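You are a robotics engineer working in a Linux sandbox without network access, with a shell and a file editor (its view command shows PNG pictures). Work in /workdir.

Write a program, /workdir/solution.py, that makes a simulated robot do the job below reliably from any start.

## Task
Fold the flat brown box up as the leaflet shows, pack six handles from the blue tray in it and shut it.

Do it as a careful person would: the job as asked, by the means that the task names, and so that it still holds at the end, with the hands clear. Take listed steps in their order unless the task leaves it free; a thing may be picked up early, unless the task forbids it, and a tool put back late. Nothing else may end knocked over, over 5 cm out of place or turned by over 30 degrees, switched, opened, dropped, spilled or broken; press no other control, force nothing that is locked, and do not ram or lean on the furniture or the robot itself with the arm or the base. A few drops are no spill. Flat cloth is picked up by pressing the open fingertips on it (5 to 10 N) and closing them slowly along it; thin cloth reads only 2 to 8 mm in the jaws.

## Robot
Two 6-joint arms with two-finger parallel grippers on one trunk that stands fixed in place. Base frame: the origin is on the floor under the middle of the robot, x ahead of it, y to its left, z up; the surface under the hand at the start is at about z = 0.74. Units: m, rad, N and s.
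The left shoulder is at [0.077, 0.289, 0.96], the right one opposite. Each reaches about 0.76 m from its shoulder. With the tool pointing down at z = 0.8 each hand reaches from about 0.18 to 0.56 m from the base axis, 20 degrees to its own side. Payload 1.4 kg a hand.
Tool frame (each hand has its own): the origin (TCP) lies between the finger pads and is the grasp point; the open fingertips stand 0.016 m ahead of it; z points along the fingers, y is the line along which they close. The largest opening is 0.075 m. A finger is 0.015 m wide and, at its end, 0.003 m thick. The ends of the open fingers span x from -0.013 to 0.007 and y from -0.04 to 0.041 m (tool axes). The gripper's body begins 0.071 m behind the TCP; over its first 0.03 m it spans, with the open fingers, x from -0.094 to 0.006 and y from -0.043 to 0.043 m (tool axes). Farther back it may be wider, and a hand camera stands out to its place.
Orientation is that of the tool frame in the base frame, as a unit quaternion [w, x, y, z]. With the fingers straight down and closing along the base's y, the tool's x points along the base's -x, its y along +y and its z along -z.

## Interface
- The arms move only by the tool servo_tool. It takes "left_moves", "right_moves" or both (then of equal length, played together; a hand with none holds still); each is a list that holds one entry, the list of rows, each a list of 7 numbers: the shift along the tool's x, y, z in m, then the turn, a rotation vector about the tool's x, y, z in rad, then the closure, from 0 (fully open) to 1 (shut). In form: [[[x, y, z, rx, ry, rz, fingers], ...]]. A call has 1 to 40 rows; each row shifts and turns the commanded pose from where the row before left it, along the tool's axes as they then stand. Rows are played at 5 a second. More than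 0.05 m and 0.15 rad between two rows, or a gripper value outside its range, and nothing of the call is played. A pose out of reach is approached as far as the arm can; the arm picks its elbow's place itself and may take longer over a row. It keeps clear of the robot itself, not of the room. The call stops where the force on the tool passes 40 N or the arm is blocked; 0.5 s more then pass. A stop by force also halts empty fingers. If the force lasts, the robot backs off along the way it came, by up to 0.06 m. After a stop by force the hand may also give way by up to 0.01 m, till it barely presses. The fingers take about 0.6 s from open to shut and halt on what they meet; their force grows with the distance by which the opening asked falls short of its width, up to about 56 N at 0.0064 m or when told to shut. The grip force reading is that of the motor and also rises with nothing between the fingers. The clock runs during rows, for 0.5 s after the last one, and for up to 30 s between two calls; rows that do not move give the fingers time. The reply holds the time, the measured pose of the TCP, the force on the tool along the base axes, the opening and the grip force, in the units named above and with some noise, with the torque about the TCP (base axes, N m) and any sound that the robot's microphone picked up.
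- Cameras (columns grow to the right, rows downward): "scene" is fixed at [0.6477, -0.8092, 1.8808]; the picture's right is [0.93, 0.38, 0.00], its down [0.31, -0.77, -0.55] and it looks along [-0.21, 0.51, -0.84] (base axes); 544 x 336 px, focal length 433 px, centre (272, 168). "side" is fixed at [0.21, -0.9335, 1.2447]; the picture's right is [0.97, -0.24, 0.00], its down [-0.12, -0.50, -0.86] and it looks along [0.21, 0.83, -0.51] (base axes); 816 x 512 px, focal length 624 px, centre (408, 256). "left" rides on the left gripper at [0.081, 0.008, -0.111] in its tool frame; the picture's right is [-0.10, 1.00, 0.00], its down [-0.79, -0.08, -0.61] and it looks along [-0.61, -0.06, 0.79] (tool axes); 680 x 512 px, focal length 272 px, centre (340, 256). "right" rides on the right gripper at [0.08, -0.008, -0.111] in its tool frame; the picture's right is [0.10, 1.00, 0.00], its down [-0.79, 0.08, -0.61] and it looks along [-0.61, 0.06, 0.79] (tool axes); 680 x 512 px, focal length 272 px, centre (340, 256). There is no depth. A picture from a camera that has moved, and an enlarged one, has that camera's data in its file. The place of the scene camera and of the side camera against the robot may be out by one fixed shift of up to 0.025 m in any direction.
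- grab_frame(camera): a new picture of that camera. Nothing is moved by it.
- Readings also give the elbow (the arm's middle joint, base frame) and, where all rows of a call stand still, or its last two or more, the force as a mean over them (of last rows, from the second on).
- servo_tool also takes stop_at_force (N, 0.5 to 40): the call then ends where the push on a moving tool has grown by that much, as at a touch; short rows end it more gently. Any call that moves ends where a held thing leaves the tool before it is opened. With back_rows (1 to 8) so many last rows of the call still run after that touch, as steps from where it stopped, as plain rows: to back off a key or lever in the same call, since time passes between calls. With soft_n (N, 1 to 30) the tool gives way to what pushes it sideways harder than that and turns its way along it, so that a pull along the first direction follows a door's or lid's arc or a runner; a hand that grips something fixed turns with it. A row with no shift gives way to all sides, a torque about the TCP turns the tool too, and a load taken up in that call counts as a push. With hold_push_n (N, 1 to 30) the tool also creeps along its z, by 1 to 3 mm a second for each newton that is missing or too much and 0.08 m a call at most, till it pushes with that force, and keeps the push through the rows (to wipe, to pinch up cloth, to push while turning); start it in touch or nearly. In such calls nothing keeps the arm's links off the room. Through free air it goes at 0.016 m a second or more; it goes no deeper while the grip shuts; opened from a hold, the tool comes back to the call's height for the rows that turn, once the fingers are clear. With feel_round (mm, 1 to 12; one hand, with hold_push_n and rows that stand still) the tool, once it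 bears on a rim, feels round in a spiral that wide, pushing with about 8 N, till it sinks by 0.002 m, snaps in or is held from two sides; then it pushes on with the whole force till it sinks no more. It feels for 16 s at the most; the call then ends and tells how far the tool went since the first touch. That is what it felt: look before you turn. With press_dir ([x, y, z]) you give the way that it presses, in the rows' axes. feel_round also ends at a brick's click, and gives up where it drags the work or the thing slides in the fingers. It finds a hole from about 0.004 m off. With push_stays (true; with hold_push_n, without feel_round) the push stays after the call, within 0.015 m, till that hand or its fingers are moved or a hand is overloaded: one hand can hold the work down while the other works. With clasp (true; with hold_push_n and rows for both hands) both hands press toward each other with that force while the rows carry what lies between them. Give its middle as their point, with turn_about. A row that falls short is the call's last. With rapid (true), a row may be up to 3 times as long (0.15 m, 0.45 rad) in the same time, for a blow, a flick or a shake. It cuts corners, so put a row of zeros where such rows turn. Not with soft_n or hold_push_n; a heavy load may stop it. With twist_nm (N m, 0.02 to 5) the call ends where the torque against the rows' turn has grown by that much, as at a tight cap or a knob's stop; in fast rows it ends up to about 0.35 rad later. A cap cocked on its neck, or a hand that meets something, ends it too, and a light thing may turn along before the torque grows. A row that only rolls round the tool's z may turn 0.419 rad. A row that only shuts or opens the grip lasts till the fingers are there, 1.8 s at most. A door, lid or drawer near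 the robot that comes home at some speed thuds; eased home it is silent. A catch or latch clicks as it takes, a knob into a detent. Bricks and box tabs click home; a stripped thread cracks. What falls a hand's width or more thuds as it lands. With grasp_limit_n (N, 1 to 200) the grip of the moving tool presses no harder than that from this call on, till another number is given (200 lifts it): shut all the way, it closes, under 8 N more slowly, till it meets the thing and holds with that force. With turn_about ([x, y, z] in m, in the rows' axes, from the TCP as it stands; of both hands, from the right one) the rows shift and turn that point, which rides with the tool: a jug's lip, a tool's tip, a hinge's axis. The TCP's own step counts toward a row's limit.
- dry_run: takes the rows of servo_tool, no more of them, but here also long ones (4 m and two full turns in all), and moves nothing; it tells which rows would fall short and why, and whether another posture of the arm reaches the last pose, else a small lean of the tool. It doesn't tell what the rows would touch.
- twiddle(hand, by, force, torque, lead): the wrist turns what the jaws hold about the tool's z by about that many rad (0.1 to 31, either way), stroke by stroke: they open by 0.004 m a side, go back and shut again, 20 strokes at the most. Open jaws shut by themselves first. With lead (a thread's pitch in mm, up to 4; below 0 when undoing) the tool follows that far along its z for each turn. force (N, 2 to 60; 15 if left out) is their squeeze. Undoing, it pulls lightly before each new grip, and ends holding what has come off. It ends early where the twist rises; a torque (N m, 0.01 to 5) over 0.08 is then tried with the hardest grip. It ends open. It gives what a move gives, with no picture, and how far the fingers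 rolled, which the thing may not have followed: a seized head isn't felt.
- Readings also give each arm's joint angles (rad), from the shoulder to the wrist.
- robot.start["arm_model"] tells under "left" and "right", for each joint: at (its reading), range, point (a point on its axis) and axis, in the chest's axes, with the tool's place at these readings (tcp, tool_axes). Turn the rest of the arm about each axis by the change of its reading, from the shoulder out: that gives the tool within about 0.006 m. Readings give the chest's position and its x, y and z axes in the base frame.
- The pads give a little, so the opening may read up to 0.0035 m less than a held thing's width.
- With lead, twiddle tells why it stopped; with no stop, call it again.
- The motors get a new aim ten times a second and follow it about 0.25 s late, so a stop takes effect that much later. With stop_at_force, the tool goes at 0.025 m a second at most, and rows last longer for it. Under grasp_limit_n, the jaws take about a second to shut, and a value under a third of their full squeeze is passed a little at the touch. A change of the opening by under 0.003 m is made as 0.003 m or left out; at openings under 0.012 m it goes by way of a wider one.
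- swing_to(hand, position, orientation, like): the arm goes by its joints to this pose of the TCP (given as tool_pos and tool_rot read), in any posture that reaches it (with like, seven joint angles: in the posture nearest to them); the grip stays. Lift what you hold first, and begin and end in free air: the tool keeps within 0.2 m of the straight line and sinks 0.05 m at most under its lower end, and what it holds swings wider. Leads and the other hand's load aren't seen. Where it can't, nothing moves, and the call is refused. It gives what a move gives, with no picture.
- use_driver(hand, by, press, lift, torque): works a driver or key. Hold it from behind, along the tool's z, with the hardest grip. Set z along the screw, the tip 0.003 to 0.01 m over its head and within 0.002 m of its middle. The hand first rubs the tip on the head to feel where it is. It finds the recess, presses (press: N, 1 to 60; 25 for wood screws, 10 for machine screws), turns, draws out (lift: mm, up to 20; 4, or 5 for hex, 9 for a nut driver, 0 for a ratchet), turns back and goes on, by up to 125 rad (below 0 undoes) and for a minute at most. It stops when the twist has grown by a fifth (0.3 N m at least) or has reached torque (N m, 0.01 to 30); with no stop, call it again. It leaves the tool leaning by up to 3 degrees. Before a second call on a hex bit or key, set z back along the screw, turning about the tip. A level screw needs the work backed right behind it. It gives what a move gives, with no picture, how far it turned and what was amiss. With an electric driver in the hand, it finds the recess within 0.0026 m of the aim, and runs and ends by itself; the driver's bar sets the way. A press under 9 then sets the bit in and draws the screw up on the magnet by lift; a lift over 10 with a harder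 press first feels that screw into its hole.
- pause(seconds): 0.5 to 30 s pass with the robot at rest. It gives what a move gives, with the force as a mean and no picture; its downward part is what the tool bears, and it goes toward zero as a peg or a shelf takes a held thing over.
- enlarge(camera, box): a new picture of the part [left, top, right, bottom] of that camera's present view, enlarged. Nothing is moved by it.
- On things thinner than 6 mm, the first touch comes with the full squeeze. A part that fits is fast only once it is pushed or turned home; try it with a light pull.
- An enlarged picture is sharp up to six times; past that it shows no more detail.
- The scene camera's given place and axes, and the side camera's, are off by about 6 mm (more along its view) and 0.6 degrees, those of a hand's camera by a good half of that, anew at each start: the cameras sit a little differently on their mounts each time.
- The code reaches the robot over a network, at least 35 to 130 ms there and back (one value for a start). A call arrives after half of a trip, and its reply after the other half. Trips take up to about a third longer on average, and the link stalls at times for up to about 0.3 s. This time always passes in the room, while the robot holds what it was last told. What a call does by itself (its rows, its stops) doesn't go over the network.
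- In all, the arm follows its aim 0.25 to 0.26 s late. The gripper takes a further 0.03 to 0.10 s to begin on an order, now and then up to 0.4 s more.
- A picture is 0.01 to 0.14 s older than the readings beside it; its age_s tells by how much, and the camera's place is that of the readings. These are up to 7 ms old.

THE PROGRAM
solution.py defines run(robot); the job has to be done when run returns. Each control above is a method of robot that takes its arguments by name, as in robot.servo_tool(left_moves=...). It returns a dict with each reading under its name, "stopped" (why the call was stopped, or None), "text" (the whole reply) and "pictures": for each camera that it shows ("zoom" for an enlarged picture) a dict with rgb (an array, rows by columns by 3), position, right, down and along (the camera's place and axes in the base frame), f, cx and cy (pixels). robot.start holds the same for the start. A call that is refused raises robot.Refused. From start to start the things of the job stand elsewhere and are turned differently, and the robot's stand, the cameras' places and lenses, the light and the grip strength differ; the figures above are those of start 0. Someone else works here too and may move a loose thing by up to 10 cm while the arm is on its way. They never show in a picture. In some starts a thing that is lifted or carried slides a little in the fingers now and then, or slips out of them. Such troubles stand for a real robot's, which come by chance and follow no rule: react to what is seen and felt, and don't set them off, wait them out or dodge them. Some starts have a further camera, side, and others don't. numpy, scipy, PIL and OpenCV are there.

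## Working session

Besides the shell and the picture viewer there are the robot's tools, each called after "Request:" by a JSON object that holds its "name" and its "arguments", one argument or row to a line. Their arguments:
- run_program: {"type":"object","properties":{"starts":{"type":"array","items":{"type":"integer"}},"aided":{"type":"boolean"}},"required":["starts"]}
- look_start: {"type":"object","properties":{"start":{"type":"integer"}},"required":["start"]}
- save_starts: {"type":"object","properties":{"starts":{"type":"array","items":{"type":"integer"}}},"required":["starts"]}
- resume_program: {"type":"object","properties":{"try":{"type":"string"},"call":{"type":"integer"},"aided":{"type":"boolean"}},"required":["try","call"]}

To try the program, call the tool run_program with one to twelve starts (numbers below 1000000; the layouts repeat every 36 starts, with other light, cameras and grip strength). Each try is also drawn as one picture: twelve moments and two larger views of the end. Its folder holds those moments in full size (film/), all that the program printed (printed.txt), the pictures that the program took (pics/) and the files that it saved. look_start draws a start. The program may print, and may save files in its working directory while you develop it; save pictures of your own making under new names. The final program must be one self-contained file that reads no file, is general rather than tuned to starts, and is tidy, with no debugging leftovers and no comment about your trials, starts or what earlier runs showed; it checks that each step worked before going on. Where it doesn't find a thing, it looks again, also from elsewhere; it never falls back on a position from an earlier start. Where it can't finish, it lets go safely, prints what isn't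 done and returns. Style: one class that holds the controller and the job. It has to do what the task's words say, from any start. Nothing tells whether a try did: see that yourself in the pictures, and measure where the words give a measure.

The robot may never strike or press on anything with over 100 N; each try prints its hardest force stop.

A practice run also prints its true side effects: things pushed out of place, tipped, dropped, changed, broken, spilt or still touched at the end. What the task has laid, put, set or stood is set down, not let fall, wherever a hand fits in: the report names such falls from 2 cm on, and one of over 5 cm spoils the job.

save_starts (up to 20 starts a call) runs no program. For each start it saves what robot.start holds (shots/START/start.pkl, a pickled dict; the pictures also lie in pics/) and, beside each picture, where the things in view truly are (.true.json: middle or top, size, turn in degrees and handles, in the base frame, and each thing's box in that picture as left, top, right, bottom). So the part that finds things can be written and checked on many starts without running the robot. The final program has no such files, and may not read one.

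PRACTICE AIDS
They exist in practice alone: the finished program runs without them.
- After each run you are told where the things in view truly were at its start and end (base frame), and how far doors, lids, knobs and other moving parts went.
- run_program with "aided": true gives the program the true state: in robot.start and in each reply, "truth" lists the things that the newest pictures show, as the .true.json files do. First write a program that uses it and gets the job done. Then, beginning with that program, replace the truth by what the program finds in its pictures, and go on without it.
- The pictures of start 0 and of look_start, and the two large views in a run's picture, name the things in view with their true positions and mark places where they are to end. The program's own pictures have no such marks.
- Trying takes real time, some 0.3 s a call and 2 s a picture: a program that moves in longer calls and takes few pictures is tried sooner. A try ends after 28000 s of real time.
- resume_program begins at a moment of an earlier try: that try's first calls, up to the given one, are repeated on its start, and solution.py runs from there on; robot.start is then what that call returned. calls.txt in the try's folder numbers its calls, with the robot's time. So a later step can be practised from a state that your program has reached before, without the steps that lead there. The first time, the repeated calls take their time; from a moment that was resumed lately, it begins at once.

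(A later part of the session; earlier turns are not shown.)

```bash
cd /workdir; sed -n 290,560p src/d_job.py; cat src/x_dev.py; cat src/e5.py src/e4.py
```

```text
        at = lambda x, z, roll=-42: self.fingers_at('front', stance, x, z, roll)[0]
        self.hold(holding, wall)
        self.approach('left', raised(at(115, 8), 40), 0)
        self.look('left')
        self.settle('left', at(115, 8))
        self.go('right', self.aim('right', turn_about(mm(0, -330, 0), [rad(4), 0, 0]) @ self.grasp['right']), rest=1)
        self.go('left', *[self.aim('left', at(x, 7)) for x in (100, 87)])
        self.press_on('right', self.grasp['right'], [0, 0, -19])
        for front in (18, 28, 42, 58, 74, 88):
            self.push_front(stance, front, 9, 7, np.interp(front, [18, 60], [15, 25]), np.interp(front, [20, 90], [-42, -36]), 1.5)
        self.note('st', 'left')
        self.go('left', *[self.aim('left', at(x, z)) for x, z in ((20, 72), (55, 62), (85, 75), (90, 110))], rest=1)
        self.let_go('right')
        self.angles['front'] = 49
        self.look('left', ['front', 'rim', 'inner'])
        self.note('off', 'left')

    def roll_reaches(self):
        """Rolling the inner wall over, holding the box meanwhile, and squeezing the wall shut."""
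        return [*self.front_reaches(((60, 70, -40), (-15, 73, -36, 40), (-31, 40, -22, 38)), (9, 20, 32, 45), card=self.card(FRONT), force=(0, -6, -6)),
                self.reach('left', 'front', (10,), (0, -12, 12), ((-28, 16, 0, 30), (-8, 15, 0, 10)), card=self.card(FRONT))]

    def roll_front(self):
        """Stands the front wall up, rolls the inner wall over the ears and squeezes its tabs into their slots."""
        self.arrange(LID_STATION, swept=[(u, 100) for u in (-30, -10, 10)])
        rolling, holding, squeezing = self.roll_reaches()
        worth = {choice.option: choice.worth for choice in self.rate(squeezing, np.inf)}
        stance, wall = self.choose_both(rolling, holding, lambda stance, wall: -min(worth[stance], 0))
        jaws = lambda x, z, roll, outer: self.fingers_at('front', stance, x, z, roll, (outer - x) / np.cos(rad(roll)))
        self.hold(holding, wall)
        front, rim, inner = (self.angles[name] for name in ('front', 'rim', 'inner'))
        curled = rim + inner > 70
        x, z = behind((48.2, 6.8, 45), (front, rim, inner), 25, -40)
        tip, _, width = jaws(-12, 62, -20, 52) if curled else jaws(x + 14, z - 2, -40, x + 14)
        self.approach('left', pose(mm(0, 0 if curled else 20, 40)) @ tip, width)
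        self.look('left')
        self.press_on('right', self.grasp['right'], [0, 0, -19])
        self.settle('left', tip)
        if curled:
            for key, inward in (((-20, 58, -22, 36), 1.5), ((-27, 55, -26, 20), 2.5), ((-31, 52, -29, 9), 3.5)):
                self.follow('left', *jaws(*key), A([0, -inward, -1]), grasp_limit_n=50)
        else:
            for angle in (*np.arange(front + 6, 84, 15), 90):
                self.push_front(stance, angle, max(rim, 9), max(inner, 7), 25, np.interp(angle, [20, 90], [-42, -36]), 1.5)
            for _ in range(2):
                self.push_front(stance, 90, max(rim, 25), max(inner, 10), 23, -36, 5.5)
        for x, z, roll, outer, inward, down in ROLL_OVER[4 * curled:]:
            self.follow('left', *jaws(x, z, roll, outer), A([0, -inward, -down]), 7, grasp_limit_n=50)
        self.note('st', 'left')
        self.extra['left'][:2] = 0
        self.follow('left', *jaws(*ROLL_OVER[-1][:4]), A([0, -1.5, -8.5]), 4)
        self.let_go('right')
        self.park('right')
        self.note('st', 'left')
        for x, z, roll, outer, down in SQUEEZE:
            self.follow('left', *jaws(x, z, roll, outer), A([0, -1, -down]), 4, grasp_limit_n=50)
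        self.note('st', 'left')
        for width in (15, 12, 9, 13, 8):
            self.grip('left', width, grasp_limit_n=200)
            self.note('clamp', 'left', width)
        self.note('st', 'left')
        self.let_go('left')
        self.angles.update(front=90, rim=87, inner=93)
        self.look('left', ['front', 'rim', 'inner'])
        self.note('off', 'left')

    # ------------------------------------------------------------ the lid

    def push_lid(self, stance, length, back, lid, short, roll, force):
        """One step with the shut fingers behind the lid, short of a point that lies this far along it."""
        if np.isscalar(force):
            force = force * A([0, np.sin(rad(back + lid)), np.cos(rad(back + lid))])
        self.follow('right', *self.fingers_at('back', stance, *behind((48.2, length), (back, lid), short, roll), roll), A(force))

    def lid_reaches(self):
        return [self.reach('right', 'back', (0,), (0, -12, 12), ((258, 8, -42), (115, 130, -62), (55, 30, -62), (2, 42, -42)), checked=1, force=(0, 5, 0)),
                self.hold_reach('left', ('front',), (0,), (0, -12, 12, -24, 24), force=(0, -2, -18))]

    def raise_lid(self):
        """The left hand tips the box, so that the right one gets under the lid and can fold it up with the back wall."""
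        pushing, holding = self.lid_reaches()
        self.arrange(LID_STATION, swept=[(0, -343), (0, 95)])
        stance, wall = self.choose_both(pushing, holding)
        at = lambda x, z, roll=-42: self.fingers_at('back', stance, x, z, roll)
        self.approach('right', raised(at(258, 8)[0], 50), 0)
        self.look('right')
        self.hold(holding, wall)
        self.settle('right', at(258, 8)[0])
        self.go('left', self.aim('left', raised(turn_about(mm(0, 78, 0), [-rad(7), 0, 0]) @ self.grasp['left'], 1)), rest=1)
        self.go('right', *[self.aim('right', at(x, 7)[0]) for x in (243, 228, 212)])
        self.press_on('left', self.grasp['left'], [0, -2, -18])
        self.note('st', 'right')
        for step in ((7, 7, 20, -42, 1), (12, 12, 32, -46, 1), (16, 20, 48, -52, 1), (19, 30, 62, -58, 1), (21, 40, 74, -62, 1), (22, 48, 84, -62, 1),
                     (20, 54, 103, -62, 1), (18, 56, 123, -62, 1.8), (16, 56, 143, -62, 2.5), (16, 52, 162, -62, 3)):
            self.push_lid(stance, 181.7, *step)
        self.note('st', 'right')
        for x, z, roll, inward, up in ((47, 34, -60, 3, 1.5), (40, 38, -58, 4, 1.5), (31, 40, -54, 4.5, 1), (21, 40, -50, 5, 0.5),
                                       (11, 39, -46, 5, 0), (1, 38, -42, 5, 0), (1, 38, -42, 5, 0)):
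            self.follow('right', *at(x, z, roll), A([0, inward, up]))
        self.note('st', 'right')
        self.go('right', *[self.aim('right', at(x, z, -50)[0]) for x, z in ((20, 40), (55, 42), (110, 60), (170, 90), (215, 120))])
        self.let_go('left')
        self.angles.update(back=38, lid=10)
        self.look('left', ['back', 'lid'])
        self.park('right')
        self.note('off', 'left')

    def shut_reaches(self):
        return [self.reach('right', 'back', (0,), (0, -12, 12), ((190, 90, -62), (70, 45, -62), (2, 92, -45), (-45, 52, -42)), checked=1, force=(0, 2, -5)),
                self.reach('left', 'front', (0,), (0, -12, 12, -22, 22), ((-5, 53, -42), (24, 57, -20), (-12, 57, -20), (-28, 51, -25)),
                           card=self.card(NAMES), force=(0, -2, -8))]

    def shut_lid(self):
        """The right hand folds the lid down, while the left one holds the box and then tucks the flap in."""
        pushing, tucking = self.shut_reaches()
        self.arrange(LID_STATION)
        stance, side = self.choose_both(pushing, tucking)
        rim = lambda x, z, roll: self.fingers_at('front', side, x, z, roll)
        behind_lid = lambda x, z: self.aim('right', self.fingers_at('back', stance, x, z, -62)[0])
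        self.approach('left', raised(rim(-4, 53, -42)[0], 45), 0)
        self.look('left')
        self.settle('left', rim(-4, 62, -42)[0])
        self.press_on('left', rim(-4, 53, -42)[0], [0, 0, -14])
        self.note('pinned', 'left')
        back, lid = self.angles['back'], self.angles['lid']
        self.approach('right', self.fingers_at('back', stance, 200, 90, -62)[0], 0)
        x, z = behind((48.2, 45), (back, lid), 0, -100)
        self.go('right', behind_lid(x + 70, z - 12), behind_lid(x + 30, z - 10), behind_lid(x + 8, z - 3), rest=1)
        for b, l, force in ((45, 9, 0.7), (57, 11, 1.2), (69, 14, 1.7), (80, 18, 2.2), (88, 24, 2.5), (89, 38, 3), (89, 52, 3.2)):
            if b > back:
                self.push_lid(stance, 45, b, max(l, lid + (b - back) / 4), 0, np.interp(b, [45, 80], [-62, -45]), force)
        for l in (61, 67):
            self.push_lid(stance, 45, 89, l, 0, -42, [0, 1.8, -2.8])
        self.note('st', 'right')
        self.go('left', *[self.aim('left', rim(*key)[0]) for key in ((-2, 57, -42), (28, 58, -42), (28, 58, -20))], rest=1)
        for x, inward in ((14, 1), (3, 2), (-6, 3), (-11, 3.5), (-11, 3.5)):
            self.follow('left', *rim(x, 57, -20), A([0, -inward, 0]), 2)
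            self.push_lid(stance, 45, 89, 68, 0, -42, [0, 1.5 + inward / 2, -3 - inward * 0.7])
            self.note('st', 'left')
        for l, down in ((78, 8), (88, 11)):
            self.push_lid(stance, 45, 90, l, 0, -42, [0, 2, -down])
            self.note('st', 'right')
        self.go('left', *[self.aim('left', rim(*key)[0]) for key in ((0, 60, -20), (20, 70, -25), (15, 110, -25))], rest=1)
        self.push_lid(stance, 45, 90, 90, 0, -42, [0, 0, -8])
        self.note('st', 'right')
        self.go('left', *[self.aim('left', rim(-28, z, -25)[0]) for z in (105, 85, 72)])
        self.press_on('left', rim(-28, 51, -25)[0], [0, 0, -9])
        self.go('right', self.aim('right', raised(self.tip('right'), 8)), self.aim('right', pose(mm(0, -110, 70)) @ self.tip('right')))
        self.lift_off('left', 110)
        self.doubt(5, 2)
        self.angles.update(back=88, lid=90, flap=88)
        self.look('left', ['back', 'lid', 'flap'])
        self.park('right')
        self.note('off', 'left')

    # ------------------------------------------------------------ the handles

    def over_handle(self, centre, heading, pitch):
        """The tip pose (box frame) that holds a handle at this place and heading (base frame)."""
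        R = rot(UP * heading) @ rot([0, -rad(pitch), 0]) @ axes(-UP, [-1, 0, 0])
        return inv(self.B) @ pose(centre, R) @ pose([0, 0, 0.004])

    def pick_reach(self, hand, handle):
        ways = [(handle[3] + np.pi * k, turn, pitch) for k in (-1, 0, 1) for turn in (0, -12, 12) for pitch in (0, 12, 24, 35, 43)]
        tip = lambda way: self.over_handle(handle[:3], way[0] + rad(way[1]), way[2])
        return Reach(hand, ways, lambda way: [tip(way), raised(tip(way), 55)], lambda way: way[2] / 400 + abs(way[1]) / 300, self.card())

    def put_reach(self, hand, slot, pitches):
        tip = lambda pitch: self.over_handle(move(self.B, mm(*slot, 17.5)), self.state[-1], pitch)
        return Reach(hand, pitches, lambda pitch: [tip(pitch), raised(tip(pitch), 60)], lambda pitch: abs(pitch - pitches[0]) / 200, self.card())

    def pack_handle(self, handle, slot):
        """Takes a handle and lays it down at its place in the box. Gives the hand that did it."""
        pitches = lambda pitch: [pitch] + [p for p in (pitch - 12, pitch + 12) if -1 < p < 37]
        plans = []
        for hand in HANDS:
            reach = self.pick_reach(hand, handle)
            for pitch in (0, 12, 24, 35, 43):
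                take = self.rate(reach._replace(options=[way for way in reach.options if way[2] == pitch]), 0)[0]
                put = self.rate(self.put_reach(hand, slot, pitches(pitch)), 0)[0]
                plans.append((take.worth + put.worth + 0.03 * (hand == 'left'), hand, take.option, put.option, take[3:], put[3:]))
        _, hand, way, pitch, *rooms = max(plans, key=lambda plan: plan[0])
        self.note('plan', None, hand, np.round(handle, 3), slot, way[1:], pitch, np.round(rooms, 3).ravel())
        self.park(HANDS[hand == 'left'])
        grasp = lambda: self.over_handle(handle[:3], way[0] + rad(way[1]), way[2])
        self.approach(hand, raised(grasp(), 55) @ pose(mm(0, 0, -15)), 60)
        near = [found for found in self.see_handles(hand) if norm(found[:2] - handle[:2]) < 0.03]
        if not near:
            return hand
        turn = (near[0][3] - handle[3] + np.pi / 2) % np.pi - np.pi / 2
        handle, way = near[0], (way[0] + turn, *way[1:])
        inside = (abs(move(inv(self.B), handle[:3])[:2]) < [0.085, 0.075]).all()
        self.grip(hand, 38 if inside else 56)
        self.settle(hand, raised(grasp(), 26))
        self.settle(hand, grasp())
        self.grip(hand, 0, grasp_limit_n=25)
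        self.note('took', hand)
        holding = lambda: 22 < self.gap(hand) < 33
        if holding():
            lay = self.put_reach(hand, slot, [pitch]).poses
            self.lift_off(hand, 30)
            self.approach(hand, lay(pitch)[1], 0, TABLE + 0.085)
            self.look(hand)
        if holding():
            self.settle(hand, raised(lay(pitch)[0], 34))
            self.go(hand, *[self.aim(hand, raised(lay(pitch)[0], z)) for z in (24, 15, 8, 4, 0, -3)], rest=1)
            self.note('put', hand)
        self.grip(hand, 34, rest=1)
        self.lift_off(hand, 60)
        return hand

    def pack(self):
        hand, loose = 'left', []
        for _ in range(16):
            stowed, astray = self.contents(hand)
            if len(stowed) >= 6:
                return
            loose = loose or self.search_handles()
            slot = max(SLOTS, key=lambda slot: min([0.028] + [norm(move(self.B, mm(*slot, 0))[:2] - found[:2]) for found in stowed]))
            self.arrange(LID_STATION)
            hand = self.pack_handle(astray[0] if astray else loose.pop(0), slot)
            self.note('save')
        raise Unfinished('not all six handles are in the box')

    # ------------------------------------------------------------ the job

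    def repeat(self, failure, tries, done, step, *arguments):
        """Does a step until it shows as done; where the box is not as expected, lets go and looks for it first."""
        while not done():
            tries -= 1
            if tries < 0:
                raise Unfinished(failure)
            try:
                step(*arguments)
            except Lost as trouble:
                self.note('lost', None, trouble)
                self.shunned.update(self.chosen)
                self.clear()
                self.find_box()
            self.note('save')
        self.shunned.clear()

    def clear(self):
        """Lets go of the box, with the hand that holds it last, and takes both hands away."""
        for leave in (lambda hand: self.tip(hand)[2, 3] < 0.11 and self.let_go(hand, 80), self.park):
            for hand in sorted(HANDS, key=lambda hand: hand == self.holder) * 2:
                try:
                    leave(hand)
                except Lost:
                    self.note('lost', None, 'while clearing')

    def fold(self):
        up = lambda name, angle: lambda: self.angles[name] > angle
        for name in ('near side', 'far side'):
            self.repeat('the %s does not stay up' % name, 8, up(name, 78), self.fold_side, name)
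        for name in EARS:
            self.repeat('the %s does not stay in' % name, 5, up(name, 86), self.fold_ear, name)
        self.repeat('the front wall is not raised', 4, up('front', 30), self.raise_front)
        self.repeat('the front wall is not locked', 5, up('front', 80), self.roll_front)
        self.repeat('the back wall is not raised', 4, up('back', 25), self.raise_lid)
        for name in ('far wing', 'near wing'):
            self.repeat('the %s does not stay in' % name, 6, up(name, 86), self.fold_wing, name)
        self.repeat('the flap is not creased', 4, up('flap', 42), self.fold_flap)

    def shut(self):
        self.repeat('the lid is not shut', 5, lambda: self.angles['back'] + self.angles['lid'] > 173, self.shut_lid)


import os, pickle, builtins, time, traceback
np.set_printoptions(precision=4, suppress=True, linewidth=200)
_log = open('log.txt', 'w')
def log(*a): builtins.print(*a, file=_log, flush=True)
TN = {'front wall':'front','wall top':'rim','inner wall':'inner','back wall':'back','lid':'lid','lid flap':'flap','left side':'far side','right side':'near side','left front ear':'far front ear','right front ear':'near front ear','left back ear':'far back ear','right back ear':'near back ear','left lid wing':'far wing','right lid wing':'near wing'}
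NT = {v: k for k, v in TN.items()}
short = lambda k: ''.join(w[0] for w in k.split()) if ' ' in k else k
class Spy:
    def __init__(s, robot): s.r = robot; s.start = robot.start; s.Refused = robot.Refused; s.things = {}; s.handles = []; s.fresh = set(); s.n = 0; s.take(robot.start)
    def take(s, r):
        for t in r.get('truth') or []: s.things[t['name'].replace('flat brown box', 'B').strip()] = t
        fresh = {t['name'].replace('flat brown box', 'B').strip() for t in r.get('truth') or []}
        if 'B lid' in fresh and 'B back wall' not in fresh and 'B' in s.things and s.things['B']['tilt'] < 2:
            p = move(inv(place_pose(s.place())), s.things['B lid']['pivot'])
            s.things['B back wall'] = dict(now=round(float(deg(np.arctan2(p[2] - 0.0012, -p[1] - 0.0765))), 1))
        if fresh: s.fresh = fresh
        if r.get('truth'): s.handles = [t for t in r['truth'] if t['name'] == 'handle']
        odd = [l for l in r.get('text','').split('\n') if not l.startswith(('left_','right_','clock','chest')) and 'joints allow' not in l and 'stops so far' not in l and l.strip()]
        if odd and 'left_tool_pos' in r and s.n: log('   NOTE', s.n, ' | '.join(odd)[:170])
        return r
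    def __getattr__(s, name):
        def call(**kw):
            r = getattr(s.r, name)(**kw); s.n += 1
            return s.take(r)
        return call
    def angles(s): return {n: s.things.get('B '+k, {}).get('now', 0.) for k, n in TN.items()}
    def place(s): b = s.things['B']; return A([b['centre'][0], b['centre'][1], rad(b['yaw'] % 360 - 180)])
class Dev(BoxPacker):
    shots = (); quiet = (); cam = 'scene'; size = 0.35; dump = True
    def __init__(s, robot):
        spy = Spy(robot); resumed = spy.start.get('clock', 1) > 0
        if 'left_tool_pos' not in spy.start: spy.start = spy.pause(seconds=0.5)
        super().__init__(spy); s.cams = {}; s.shown = {}; s.resumed = resumed; s.t0 = time.time()
        if resumed:
            d = pickle.load(open(open('/workdir/dev/resume.txt').read().strip(), 'rb')); spy.things = d.pop('things') | spy.things; spy.n += d.pop('n')
            for k, v in d.items(): setattr(s, k, v)
    KEEP = 'holder command width trim local angles mount state cover grasp extra free table_edge'.split()
    def save(s):
        pickle.dump({k: getattr(s, k) for k in s.KEEP if hasattr(s, k)} | dict(things=s.robot.things, n=s.robot.n), open('ck_%d.pkl' % s.robot.n, 'wb'))
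        log('-- ck', s.robot.n, 'real %.0f' % (time.time() - s.t0))
    def see(s, P=(0, 0, 20), size=None, cam=None):
        size, cam = size or s.size, cam or s.cam
        if cam not in s.cams: s.cams[cam] = s.robot.start.get('pictures', {}).get(cam) or s.robot.grab_frame(camera=cam)['pictures'][cam]
        c = s.cams[cam]; P = move(s.B, A(P) / 1000); u, v = pixels(c, camera_pose(c), P); w = size * c['f'] / ((P - c['position']) @ c['along']) / 2
        H, W = c['rgb'].shape[:2]; hh = w * H / W; u = np.clip(u, w, W - w); v = np.clip(v, hh, H - hh)
        s.robot.enlarge(camera=cam, box=[int(b) for b in (u - w, v - hh, u + w, v + hh)])
    def note(s, tag, hand=None, *words):
        if tag == 'save': return s.save()
        if tag == 'survey': cv2.imwrite("map_%d.png" % s.robot.n, np.uint8(np.clip(128 + s.free[::-1, ::-1] * 3000, 0, 255) * (s.free[::-1, ::-1] > 0)))
        if tag in s.quiet: return
        if tag == 'choose' or hand not in HANDS: return log('  ', tag, hand or '', *words)
        if tag in s.shots: s.see(s.tip(hand)[:3, 3] * 1000)
        T = s.tip(hand); w = s.gap(hand); e = T[:3, 1] * w / 2; p = T[:3, 3] * 1000; r = lambda v: ' '.join('%.0f' % a for a in v)
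        F = s.B[:3, :3].T @ A(s.reading[hand + '_wrist_force'])
        log('%-7s' % tag, hand[0], '#%d' % s.robot.n, *words, '[%s|%s]' % (r(p - e), r(p + e)) if w > 1 else '[%s]' % r(p), 'F', r(F), 'gap %.1f g %.0f' % (w, s.reading[hand + '_grasp_force']) if w > 1 else '',
            s.truth() if tag in s.shots or tag == 'off' else '')
    def truth(s):
        if 'B' not in s.robot.things: return ''
        p = s.robot.place(); now = s.robot.angles(); old, s.shown = s.shown, {k: v if abs(v - s.shown.get(k, 0)) > 1.5 else s.shown.get(k, 0) for k, v in now.items()}
        return 'box %.0f %.0f %.0f t%.0f ' % (p[0] * 1000, p[1] * 1000, deg(p[2]), s.robot.things['B']['tilt']) + ' '.join('%s=%.0f' % (short(k), v) for k, v in now.items() if abs(v - old.get(k, 0)) > 1.5)
    def record(s, kind, hand, view, **more):
        if s.dump: pickle.dump(dict(kind=kind, hand=hand, picture={k: view[k] for k in 'position right down along f cx cy'.split()}, png=cv2.imencode('.png', view['rgb'])[1], reading={k: v for k, v in s.reading.items() if k not in ('pictures', 'truth')},
                    mount=s.mount, state=s.state, cover=s.cover, angles=s.angles, things=s.robot.things, fresh=s.robot.fresh, handles=s.robot.handles, **more), open('look_%04d.pkl' % s.robot.n, 'wb'))
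def guard(f):
    def run(robot):
        try: f(robot)
        except Unfinished as e: log('UNFINISHED', e)
        except Exception: log(traceback.format_exc())
    return run
class Aided(Dev):
    def look(s, hand, hinges=(), rough=False):
        view = s.picture(hand)
        if 'B' not in s.robot.fresh or any('B ' + NT[h] not in s.robot.fresh for h in hinges):
            fresh = s.robot.fresh; s.robot.grab_frame(camera='scene'); s.robot.fresh |= fresh
        s.record('look', hand, view, hinges=hinges, rough=rough); p = s.robot.place()
        far = norm(p[:2] - s.state[-3:-1])
        if far > 0.012 or abs(p[2] - s.state[-1]) > 0.05: s.doubt(10, 4); log('   jump', np.round((p - s.state[-3:]) * [1000, 1000, 57])); s.state[-3:] = p
        if far > 0.03: raise Lost
        f = s.fit(hand, view, s.state[-3:], s.robot.angles(), {n: 1.0 for n in HINGES}, (30, 20, 12, 8, 5, 3, 3) if rough else (12, 8, 5, 3, 3))
        if f is None or f['share'] < 0.6: log('   BAD LOOK', f and f['share']); s.angles = s.robot.angles(); return
        s.accept(hand, f)
    def find_box(s):
        s.robot.grab_frame(camera='scene'); s.doubt(5, 2); s.state[-3:] = s.robot.place(); s.angles = s.robot.angles()
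        s.approach('right', pose(mm(0, 0, 150), axes(-UP, [-1, 0, 0])), 75); s.look('right', rough=True)
    def known(s): return [A([*t['centre'], rad((t['yaw'] + 180) % 180 - 90)]) for t in s.robot.handles]
    def see_handles(s, hand):
        view = s.picture(hand); s.record('handles', hand, view); off = np.r_[s.state[-3:-1] - s.robot.place()[:2], 0, 0]
        return [h + off for h in s.known()]
    def inside(s, h): return (abs(move(inv(s.B), h[:3])[:2]) < [0.085, 0.075]).all()
    def contents(s, hand):
        s.approach(hand, pose(mm(25, 0, 105), rot([0, -rad(15), 0]) @ axes(-UP, [-1, 0, 0])), 75); s.look(hand)
        H = [h for h in s.see_handles(hand) if s.inside(h)]; log('   inside', *[np.round(np.r_[move(inv(s.B), h[:3]) * 1000, deg(h[3] - s.state[-1])]) for h in H])
        return H, []
    def search_handles(s):
        s.park('right'); s.overlook('left', 0.42, 0.12, 15)
        return sorted([h for h in s.see_handles('left') if not s.inside(h)], key=lambda h: h[0])
    def begin(s):
        s.start_estimate(s.robot.place(), [0.002, 0.002, 0.01]); s.park('left'); s.calibrate(); s.survey(); s.save()
@guard
def run(robot):
    d = Aided(robot); d.shots = ('st', 'over'); d.quiet = ('planted', 'shut')
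    if not d.resumed: d.begin()
    d.fold(); d.pack(); d.shut(); d.clear(); d.wait(5); d.see(); log('END', d.truth())
@guard
def run(robot):
    d = Aided(robot); d.load('ajar'); d.robot.n=586
    d.cam='scene'; d.mute=('front','rim','inner','far side','near side','far front ear','near front ear')
    d.shots=('st',)
    stance = (0,-1,0)
    def show(*a):
        d.see((0,0,50),0.3,'scene'); log(*a,d.truth())
    ls=(0,1,0)
    rim=lambda x,z: d.fingers_at('front',ls,x,z,-42)
    ex={'left':np.zeros(3),'right':A([0,0.,0])}
    def push(b,l,fy,fz,roll=-42,r=43):
        d.extra=ex['right']
        d.follow('right',*d.fingers_at('back',stance,*behind((48.2,r),(b,l),0,roll),roll),A([0,fy,-fz]),2); ex['right']=d.extra
    def nudge(x,z,F,fz=0):
        d.extra=ex['left']; d.follow('left',*rim(x,z),A([0,-F,-fz]),2); ex['left']=d.extra
    push(90,66,1.6,2.2)
    d.go('left',d.aim('left',rim(0,60)[0]),d.aim('left',rim(0,82)[0]),rest=1); d.note('x','left'); show('unpress')
    for x,F in ((-12,.5),(-19,1.2)): nudge(x,82,F); show('nudge')
    push(88,76,1,3.5)
    for x,z in ((-17,73),(-14,64),(-12,57)): nudge(x,z,1.3,.3); show('down')
    push(88,84,0.7,4.3); show()
    d.go('left',d.aim('left',rim(15,70)[0]),d.aim('left',rim(40,110)[0]),rest=1); show()
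    for l in (90,90): push(90,l,0.5,5); show(l)
    d.save('closing')
    T=lambda z: d.fingers_at('front',ls,-25,z,-30)[0]
    d.go('left',d.aim('left',T(100)),*[d.aim('left',T(z)) for z in (80,70,62,56,51,47)],*[d.aim('left',T(51),[0,0,-f]) for f in (5,9,12,12)])
    show('pressed'); d.note('x','left')
    d.go('right',d.aim('right',raised(d.tip('right'),8)),d.aim('right',pose(mm(0,-100,60))@d.tip('right')))
    d.wait(10); show('held'); d.save('pressed')
    for z in (54,60,70,85,110): d.go('left',d.aim('left',T(z)),rest=2); show(z)
    d.wait(20); show('later')
```

```bash
cd /workdir; ls runs/072_start1/ck_* runs/072_start11/ck_* runs/072_start3/ck_* | tr '\n' ' '; echo; awk '/-- ck 283/,/-- ck 3[3-9]/' runs/072_start1/log.txt | cut -c1-170 | head -70; cat dev/l.sh
```

```text
runs/072_start1/ck_119.pkl runs/072_start1/ck_139.pkl runs/072_start1/ck_160.pkl runs/072_start1/ck_183.pkl runs/072_start1/ck_203.pkl runs/072_start1/ck_22.pkl runs/072_start1/ck_224.pkl runs/072_start1/ck_258.pkl runs/072_start1/ck_30.pkl runs/072_start1/ck_330.pkl runs/072_start1/ck_380.pkl runs/072_start1/ck_389.pkl runs/072_start1/ck_411.pkl runs/072_start1/ck_429.pkl runs/072_start1/ck_449.pkl runs/072_start1/ck_469.pkl runs/072_start1/ck_488.pkl runs/072_start1/ck_59.pkl runs/072_start1/ck_90.pkl runs/072_start11/ck_118.pkl runs/072_start11/ck_140.pkl runs/072_start11/ck_160.pkl runs/072_start11/ck_180.pkl runs/072_start11/ck_200.pkl runs/072_start11/ck_22.pkl runs/072_start11/ck_235.pkl runs/072_start11/ck_304.pkl runs/072_start11/ck_32.pkl runs/072_start11/ck_333.pkl runs/072_start11/ck_373.pkl runs/072_start11/ck_401.pkl runs/072_start11/ck_429.pkl runs/072_start11/ck_58.pkl runs/072_start11/ck_89.pkl runs/072_start3/ck_128.pkl runs/072_start3/ck_147.pkl runs/072_start3/ck_171.pkl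 runs/072_start3/ck_190.pkl runs/072_start3/ck_213.pkl runs/072_start3/ck_22.pkl runs/072_start3/ck_236.pkl runs/072_start3/ck_31.pkl runs/072_start3/ck_58.pkl runs/072_start3/ck_89.pkl runs/072_start3/ck_98.pkl 
#!/bin/bash
# l.sh start-glob 'exclude pattern' [width] [run]: compact logs
cd /workdir; N=${4:-$(ls runs | tail -1 | cut -c1-3)}; for r in runs/${N}_start$1; do echo "== $r"; grep -Ev "${2:-zzz}" $r/log.txt | sed 's/np.float64//g; s/np.int64//g; s/ *$//; s/; the commanded pose.*//; s/, approached as far as the arm can//' | uniq | cut -c1-${3:-140}; done
```

View /workdir/start0/pics/000_scene.png

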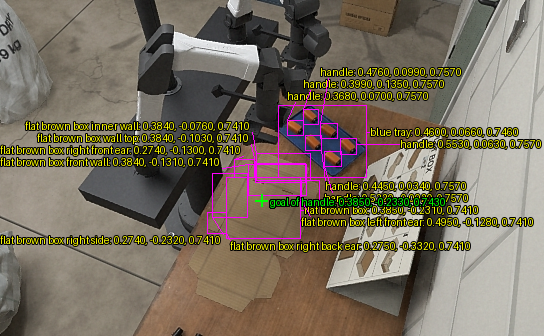

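```bash
cd /workdir; awk '/-- ck 258/,/-- ck 330/' runs/072_start1/log.txt | sed 's/np.float64//g' | cut -c1-170; echo ======; awk '/-- ck 235/,/-- ck 304/' runs/072_start11/log.txt | sed 's/np.float64//g'| cut -c1-170
```

```text
-- ck 258 real 560
   survey  0.275
   arrange  [ 387. -195.    4.] [ 370. -100.  -14.]
   choose right ('near side', 0, 1, 0) room 0.59 free 24
hold    r #274 [-89 1 20|-91 1 20] F 1 0 2 gap 2.0 g 51 
off     r #283 carried [ 371. -104.  -14.] [-73 1 69|-103 1 69] F 2 1 -1 gap 30.0 g 0 box 373 -106 -14 t0 
   choose left (10, 1, 0) room 0.58 free 39 apart 23 share 1.00
   choose right ('near side', 0, 1, -20) room 0.65 free 9 apart 23 share 1.00
hold    r #288 [-88 1 23|-90 1 23] F 1 0 0 gap 2.0 g 50 
follow  l #296 [ 0.  -1.4  0.6] [2. 3. 3.] [-12 118 58] F 0 0 -0  
follow  l #297 [ 0.  -0.7  1.1] [ 2. -0.  4.] [-12 104 67] F -1 0 -1  
follow  l #298 [ 0.  -0.5  1.3] [ 1. -2.  4.] [-11 87 71] F -0 2 -0  
follow  l #299 [ 0.  -0.7  1.3] [-1. -3.  1.] [-9 75 75] F 0 1 -1  
follow  l #300 [ 0.  -4.4 -1.9] [ 0. -4.  2.] [-10 66 73] F -2 6 2  
follow  l #301 [ 0.  -4.9 -2.1] [ 0. -3.  2.] [-10 65 73] F -1 6 2  
follow  l #302 [ 0.1 -5.7 -2.1] [-0.  5. -1.] [-10 56 73|-10 89 49] F 3 4 3 gap 40.4 g 0 
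follow  l #303 [-0.1 -4.  -2.8] [ 0.  1. -4.] [-10 53 73|-10 93 44] F -1 3 4 gap 49.2 g 0 
follow  l #304 [ 0.  -3.7 -5.1] [ 0.  2. -3.] [-10 48 66|-10 91 36] F 0 3 6 gap 52.4 g 1 
follow  l #305 [ 0.1 -3.2 -6.6] [-0.  2. -3.] [-10 45 59|-9 86 31] F -1 3 7 gap 49.6 g 1 
follow  l #306 [ 0.1 -2.7 -8.4] [-0.  0. -3.] [-10 45 51|-10 84 29] F -2 3 9 gap 44.8 g 1 
follow  l #307 [ 0.1 -3.  -9.3] [ 1.  5. 13.] [-11 41 27|-11 77 12] F -4 3 5 gap 39.2 g 1 
st      l #308 [-11 41 27|-11 77 12] F -4 3 5 gap 39.2 g 1 box 374 -108 -14 t0 front=90 rim=92 inner=40 fs=90 ns=90 ffe=92 nfe=92
follow  l #309 [ 0.  -1.5 -6.1] [ 1.  3. 14.] [-11 42 26|-11 78 11] F 0 0 2 gap 38.8 g 1 
st      l #314 [-11 42 26|-11 79 11] F 1 -0 2 gap 39.2 g 1 box 374 -108 -14 t0 front=88 rim=95 inner=38 ffe=90 nfe=90
follow  l #315 [-0.3  0.3 -4.7] [ 2. -3.  7.] [-12 48 25|-12 84 16] F -0 -0 4 gap 37.2 g 2 
follow  l #316 [-0.2  0.  -4.1] [ 2. -3.  5.] [-12 50 20|-12 83 15] F 2 -0 3 gap 33.6 g 2 
follow  l #317 [-0.1 -0.3 -3.1] [ 2. -2.  2.] [-12 51 16|-12 81 15] F -1 0 3 gap 30.4 g 2 
follow  l #318 [ 0.  -0.5 -1.6] [ 2. -2.  1.] [-12 53 15|-12 79 15] F 0 0 2 gap 26.4 g 4 
   NOTE 319 stopped in row 2 (left hand): the held thing left the tool; the commanded pose is now the measured one
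follow  l #319 [ 0.1 -0.7 -0.1] [-1.  7. -5.] [-9 52 20|-9 70 19] F -0 1 1 gap 18.0 g 3 
st      l #320 [-9 52 20|-9 70 19] F -0 1 1 gap 18.0 g 3 box 374 -115 -14 t0 rim=79 inner=86
clamp   l #321 15 [-9 53 20|-9 69 19] F 1 -0 0 gap 16.0 g 6 
   NOTE 322 stopped in row 1 (left hand): the held thing left the tool; the commanded pose is now the measured one
clamp   l #322 12 [-9 55 20|-9 66 20] F -1 -0 -1 gap 10.8 g 6 
clamp   l #323 9 [-9 56 20|-9 66 20] F 1 1 0 gap 10.0 g 21 
clamp   l #324 13 [-9 54 20|-9 67 20] F 0 0 -0 gap 12.8 g 0 
clamp   l #325 8 [-9 56 20|-9 65 20] F 1 0 0 gap 9.6 g 28 
st      l #326 [-9 56 20|-9 65 20] F 1 0 0 gap 9.6 g 28 box 374 -119 -14 t0 front=90 rim=70 inner=108
   jump [  2. -13.   1.]
   BAD LOOK 0.5955672840759005
off     l #330 [-14 60 71|-14 90 70] F 8 -4 -1 gap 29.6 g 0 box 374 -118 -14 t0 
-- ck 330 real 685
======
-- ck 235 real 492
   survey  0.23
   arrange  [ 389. -194.    4.] [ 370. -100.  -14.]
   choose right ('far side', 0, -1, 0) room 0.27 free 24
   BAD LOOK 0.5601687029687423
hold    r #250 [90 1 20|88 1 20] F 1 1 0 gap 2.1 g 56 
off     r #257 carried [ 370. -100.  -14.] [100 -4 69|70 -4 70] F -1 -0 -0 gap 30.1 g 0 box 370 -101 -14 t0 
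   choose left (10, 1, 0) room 0.61 free 38 apart 23 share 1.00
   choose right ('near side', 0, 1, -20) room 0.66 free 9 apart 23 share 1.00
hold    r #262 [-88 -1 23|-90 -1 23] F -1 -1 1 gap 2.1 g 56 
follow  l #270 [ 0.  -1.4  0.6] [3. 3. 1.] [-13 119 60] F 0 2 -0  
follow  l #271 [ 0.1 -0.8  0.6] [ 2. -0.  4.] [-12 105 67] F -1 1 -1  
follow  l #272 [ 0.2 -0.7  0.8] [ 1. -2.  4.] [-11 89 71] F -1 2 0  
follow  l #273 [ 0.2 -0.9  0.9] [ 0. -3.  1.] [-10 74 75] F -3 2 1  
follow  l #274 [ 0.2 -4.5 -2.2] [ 0. -2.  1.] [-10 65 74] F -2 5 3  
follow  l #275 [ 0.2 -4.9 -2.5] [ 0. -1.  1.] [-10 63 73] F -2 4 2  
follow  l #276 [ 0.2 -5.4 -2.4] [ 1.  2. -0.] [-11 59 73|-11 92 49] F -1 5 2 gap 40.9 g 0 
follow  l #277 [ 0.2 -4.4 -3.3] [ 0.  0. -2.] [-10 54 71|-11 94 42] F -1 4 5 gap 49.7 g 0 
follow  l #278 [ 0.3 -4.1 -5.3] [ 0.  3. -1.] [-10 48 64|-10 89 35] F 2 3 6 gap 50.0 g 0 
follow  l #279 [ 0.2 -3.2 -6.4] [ 0.  2. -0.] [-10 46 56|-10 87 29] F -0 2 6 gap 50.0 g 0 
follow  l #280 [ 0.1 -2.4 -7.8] [0. 0. 1.] [-10 45 47|-10 84 25] F -1 1 6 gap 45.1 g 1 
follow  l #281 [ 0.1 -2.3 -8. ] [-0.  1. -1.] [-10 45 41|-10 81 26] F 0 3 7 gap 39.2 g 0 
st      l #282 [-10 45 41|-10 81 26] F 0 3 7 gap 39.2 g 0 box 370 -102 -14 t0 front=91 rim=89 inner=14 fs=90 ns=90 ffe=96 nfe=96
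follow  l #283 [ 0.  -1.5 -8.3] [-0.  0. -0.] [-10 45 40|-10 82 25] F 1 0 7 gap 39.5 g 1 
st      l #288 [-10 46 38|-10 82 23] F 0 0 7 gap 39.2 g 1 box 370 -102 -14 t0 rim=98 inner=11 ffe=93 nfe=93
follow  l #289 [-0.  -1.  -8.4] [-0.  2.  5.] [-10 43 27|-10 78 17] F -0 1 5 gap 36.4 g 1 
follow  l #290 [-0.1 -0.4 -6.7] [-0.  1.  4.] [-10 46 21|-9 78 16] F 3 -1 5 gap 31.8 g 2 
follow  l #291 [-0.2 -0.2 -5.2] [-1.  1.  1.] [-9 48 17|-9 77 15] F -1 1 6 gap 29.0 g 2 
follow  l #292 [-0.2 -0.2 -3.2] [-1.  0.  1.] [-9 51 15|-9 77 15] F 1 -1 4 gap 26.2 g 2 
follow  l #293 [-0.3 -0.3 -1.3] [-0.  4. -1.] [-10 53 16|-10 74 15] F 3 -2 3 gap 21.0 g 7 
st      l #294 [-10 53 16|-10 74 15] F 3 -2 3 gap 21.0 g 7 box 369 -104 -14 t0 front=89 rim=96 inner=64 ffe=90 nfe=90
clamp   l #295 15 [-9 54 18|-9 72 17] F -1 1 3 gap 17.8 g 26 
clamp   l #296 12 [-9 53 18|-9 69 18] F 2 0 3 gap 15.7 g 36 
clamp   l #297 9 [-9 59 16|-9 69 16] F 0 -1 2 gap 9.8 g 8 
clamp   l #298 13 [-12 59 13|-12 72 13] F -0 -0 0 gap 12.6 g 0 
clamp   l #299 8 [-12 61 12|-12 71 12] F -1 1 2 gap 9.8 g 13 
st      l #300 [-12 61 12|-12 71 12] F -1 1 2 gap 9.8 g 13 box 369 -108 -14 t0 rim=69 inner=109 fs=88
   BAD LOOK 0.4338872158603394
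off     l #304 [-13 52 61|-13 83 61] F -1 0 -1 gap 30.4 g 1 box 370 -95 -14 t8 front=87 inner=78 ns=88
-- ck 304 real 636
```

```bash
cd /workdir; grep -il click runs/*/log.txt runs/*/printed.txt 2>/dev/null; grep -i -B12 -A8 click runs/042*/log.txt | cut -c1-200 | head -60
```

```text
runs/042_start5/log.txt
0 gap 22.0 g 16 88.6 88.1 74.6 tab 55.1 3.2 [-6. 58.  8.] [1.8, 0.4, -2.9]
   NOTE 255 stopped in row 2 (left hand): the held thing left the tool; the commanded pose is now the measured one
15 gap 15.2 g 0 89.5 78.4 100.5 tab 68.9 1.6 [-7. 65. 14.] [-0.2, 0.0, -0.3]
12 gap 12.0 g 0 89.5 78.8 100.1 tab 68.9 1.6 [-7. 64. 13.] [0.4, 1.0, -0.2]
9 gap 9.6 g 6 89.6 79.4 101.0 tab 70.2 1.5 [-8. 65. 13.] [-1.7, 1.3, 0.8]
13 gap 13.6 g 0 89.5 79.5 99.5 tab 69.0 1.5 [-8. 65. 13.] [-1.4, 3.1, 0.4]
   NOTE 267 heard: click, click
8 gap 8.8 g 31 89.6 80.4 100.1 tab 70.2 1.4 [-7. 64. 14.] [1.4, -1.4, 1.1]
12 gap 12.0 g 0 89.5 80.3 98.8 tab 69.0 1.4 [-7. 63. 12.] [1.7, -2.8, -0.5]
```

```bash
cd /workdir; awk '/-- ck 330/,/-- ck 488/' runs/072_start1/log.txt | sed 's/np.float64//g' | grep -v '^follow' | cut -c1-190; grep -n "fold_flap" -A45 dev/src_old/d_job.py | sed -n 1,70p | cut -c1-170
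```

```text
-- ck 330 real 685
   survey  0.275
   choose right (0, -1, 0) room 0.37 free 31 apart 99 share 1.00
   choose left ('front', 0, 1, -12) room 0.42 free 43 apart 99 share 1.00
hold    l #346 [-0 69 24|-0 77 24] F 0 0 -0 gap 8.4 g 50 
st      r #354 [-4 -288 5] F -0 -1 -1  box 376 -116 -14 t0 rim=72 back=5 lid=4
st      r #365 [-1 -129 36] F -0 -2 0  box 376 -114 -14 t0 back=23 lid=28
st      r #373 [1 -72 47] F -1 -5 5  box 376 -113 -14 t0 back=90 lid=16 fbe=91
off     l #380 [1 57 78|1 87 78] F 0 0 -1 gap 29.6 g 0 box 375 -111 -16 t0 rim=75 inner=104
-- ck 380 real 777
   choose right (-1, -12, (10.1), 157) room 0.02 free 94 apart 13 share 1.00
   choose left ((-25, 35), (-28, 14), 90) room 1.15 free -3 apart 13 share 1.00
   tight  right -10
   NOTE 381 right hand out of reach, approached as far as the arm can: row 11 (row 11: the arm would meet the other arm; short by 0.024 m and 0.035 rad)
   lost  out of reach
-- ck 389 real 800
   choose right (-1, 0, (0.23984185137107417), 115) room 0.22 free 109 apart 80 share 1.00
   choose left ((0, 35), (0, 12), 90) room 0.29 free 12 apart 80 share 1.00
pinned  l #396 [-0 35 4] F 2 -2 13  
pinch   r #402 far wing [110 -176 116|110 -174 118] F 2 -0 1 gap 2.4 g 40 
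over    r #405 far wing [72 -153 132|69 -154 131] F 2 -0 1 gap 2.4 g 40 box 375 -111 -16 t0 rim=77 inner=102 back=38 fbe=86 fw=114
off     r #411 far wing [102 -191 171|79 -182 178] F -0 1 -0 gap 25.2 g 0 box 375 -111 -16 t0 fw=66
-- ck 411 real 862
   choose right (1, 0, (76.2266413070458), 157) room 0.34 free 106 apart 110 share 1.00
   choose left ((0, 35), (0, 12), 90) room 0.30 free 12 apart 110 share 1.00
pinned  l #417 [1 35 3] F 0 0 13  
pinch   r #424 far wing [88 -153 132] F 0 -0 1  
off     r #429 far wing [75 -180 176|99 -184 172] F -0 1 -0 gap 24.8 g 0 box 375 -111 -16 t0 back=26 lid=14
-- ck 429 real 895
   choose right (1, 0, (66.12178319906369), 157) room 0.43 free 81 apart 153 share 1.00
   choose left ((0, 35), (0, 12), 90) room 0.30 free 12 apart 153 share 1.00
pinned  l #436 [-1 36 4] F -2 0 13  
pinch   r #444 far wing [93 -183 111] F 0 -1 0  
off     r #449 far wing [81 -218 149|104 -224 141] F 0 -1 -0 gap 24.8 g 0 box 375 -109 -16 t0 back=20 lid=12
-- ck 449 real 935
   choose right (1, 0, (65.56173934144118), 157) room 0.38 free 56 apart 166 share 1.00
   choose left ((0, 35), (0, 12), 90) room 0.30 free 12 apart 166 share 1.00
pinned  l #456 [-1 37 4] F -0 1 14  
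pinch   r #464 far wing [94 -196 98] F 1 -2 1  
off     r #469 far wing [88 -236 134|110 -242 126] F -1 0 1 gap 24.8 g 0 box 375 -108 -17 t0 back=12
-- ck 469 real 994
   choose right (1, 0, (65.54261792897033), 157) room 0.28 free 26 apart 180 share 1.00
   choose left ((0, 35), (0, 12), 90) room 0.31 free 12 apart 180 share 1.00
pinned  l #475 [-0 36 4] F 1 -1 14  
pinch   r #483 far wing [95 -209 80] F 2 -2 0  
off     r #488 far wing [86 -251 113|109 -256 104] F -1 0 0 gap 24.8 g 0 box 375 -105 -17 t0 back=4
-- ck 488 real 1043
16:    def fold_flap(self, hand, name, length, spots):
17-        """Creases a flap until it stays upright."""
18-        for _ in range(9):
19-            if self.angles[name] > UPRIGHT:
20-                return
21-            self.stroke(hand, name, length, spots)
22-        raise Unfinished('the %s would not stay up' % name)
23-
24-    def stroke(self, hand, name, length, spots):
25-        """One finger holds the card down inside the crease, while the other one lifts the flap and folds it over."""
26-        angle, hinges = self.angles[name], [name]
27-        flat = angle < 7
28-        roll0, roll1 = (-2, 26) if flat else (-2, 35) if angle < 45 else (10, 32)
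29-        inset = min(length + 5, (FULL_WIDTH - 6 - length * np.cos(rad(angle - roll0))) / np.cos(rad(roll0)))
30-        inset = min(inset, 18) if flat else inset
31-        top = np.interp(inset - length, [-20, 3], [120, 167])
32-        above = length * np.sin(rad(min(angle, 90))) + 12
33-
34-        def span(fold, roll):
35-            """The opening at which the outer finger holds the flap at this angle."""
36-            fold, roll = rad(fold), rad(roll)
37-            if fold - roll <= np.pi / 2:
38-                return inset * np.cos(roll) + length * np.cos(fold - roll) + 1.4 * np.sin(fold - roll)
39-            return (inset * np.sin(fold) + 2.8) / np.sin(fold - roll)
40-
41-        def place(stance, width, roll, z=2.8):
42-            return self.jaws(self.crease(name, stance[0]), stance, -inset, z, width, roll)
43-
44-        def press(width, roll, force=PRESS, squeeze=0):
45-            crease = self.crease(name, stance[0])
46-            return self.aim(hand, place(stance, width, roll), crease[:3, :3] @ [-force / 14, 0, -force],
47-                            move(crease, mm(-inset, 0, 2.8))), width - squeeze
48-
49-        opening = min(FULL_WIDTH, span(angle, roll0) + 6)
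50-        stance = self.choose(
51-            hand, list(itertools.product(spots, (1, -1), (0, -10, 10, -20, 20))),
52-            lambda option: [place(option, opening, roll0, above), place(option, opening, roll0),
53-                            place(option, 55, roll1), place(option, 30, roll1)],
54-            [other for other in NAMES if hinges[0] in PANELS[other]['chain']],
55-            lambda option: abs(option[2]) / 150 + abs(option[0]) / 2000)
56-        self.approach(hand, place(stance, opening, roll0, above + 15), opening, TABLE + 0.08)
57-        self.look(hand, hinges)
58-        self.settle(hand, place(stance, opening, roll0, 9))
59-        self.play(hand, [(self.aim(hand, place(stance, opening, roll0, z)), opening) for z in (6, 3, 0, -3, -5)]
60-                  + [press(opening, roll0, force) for force in (7, 13, PRESS, PRESS)])
61-        self.note('planted', hand, name)
```

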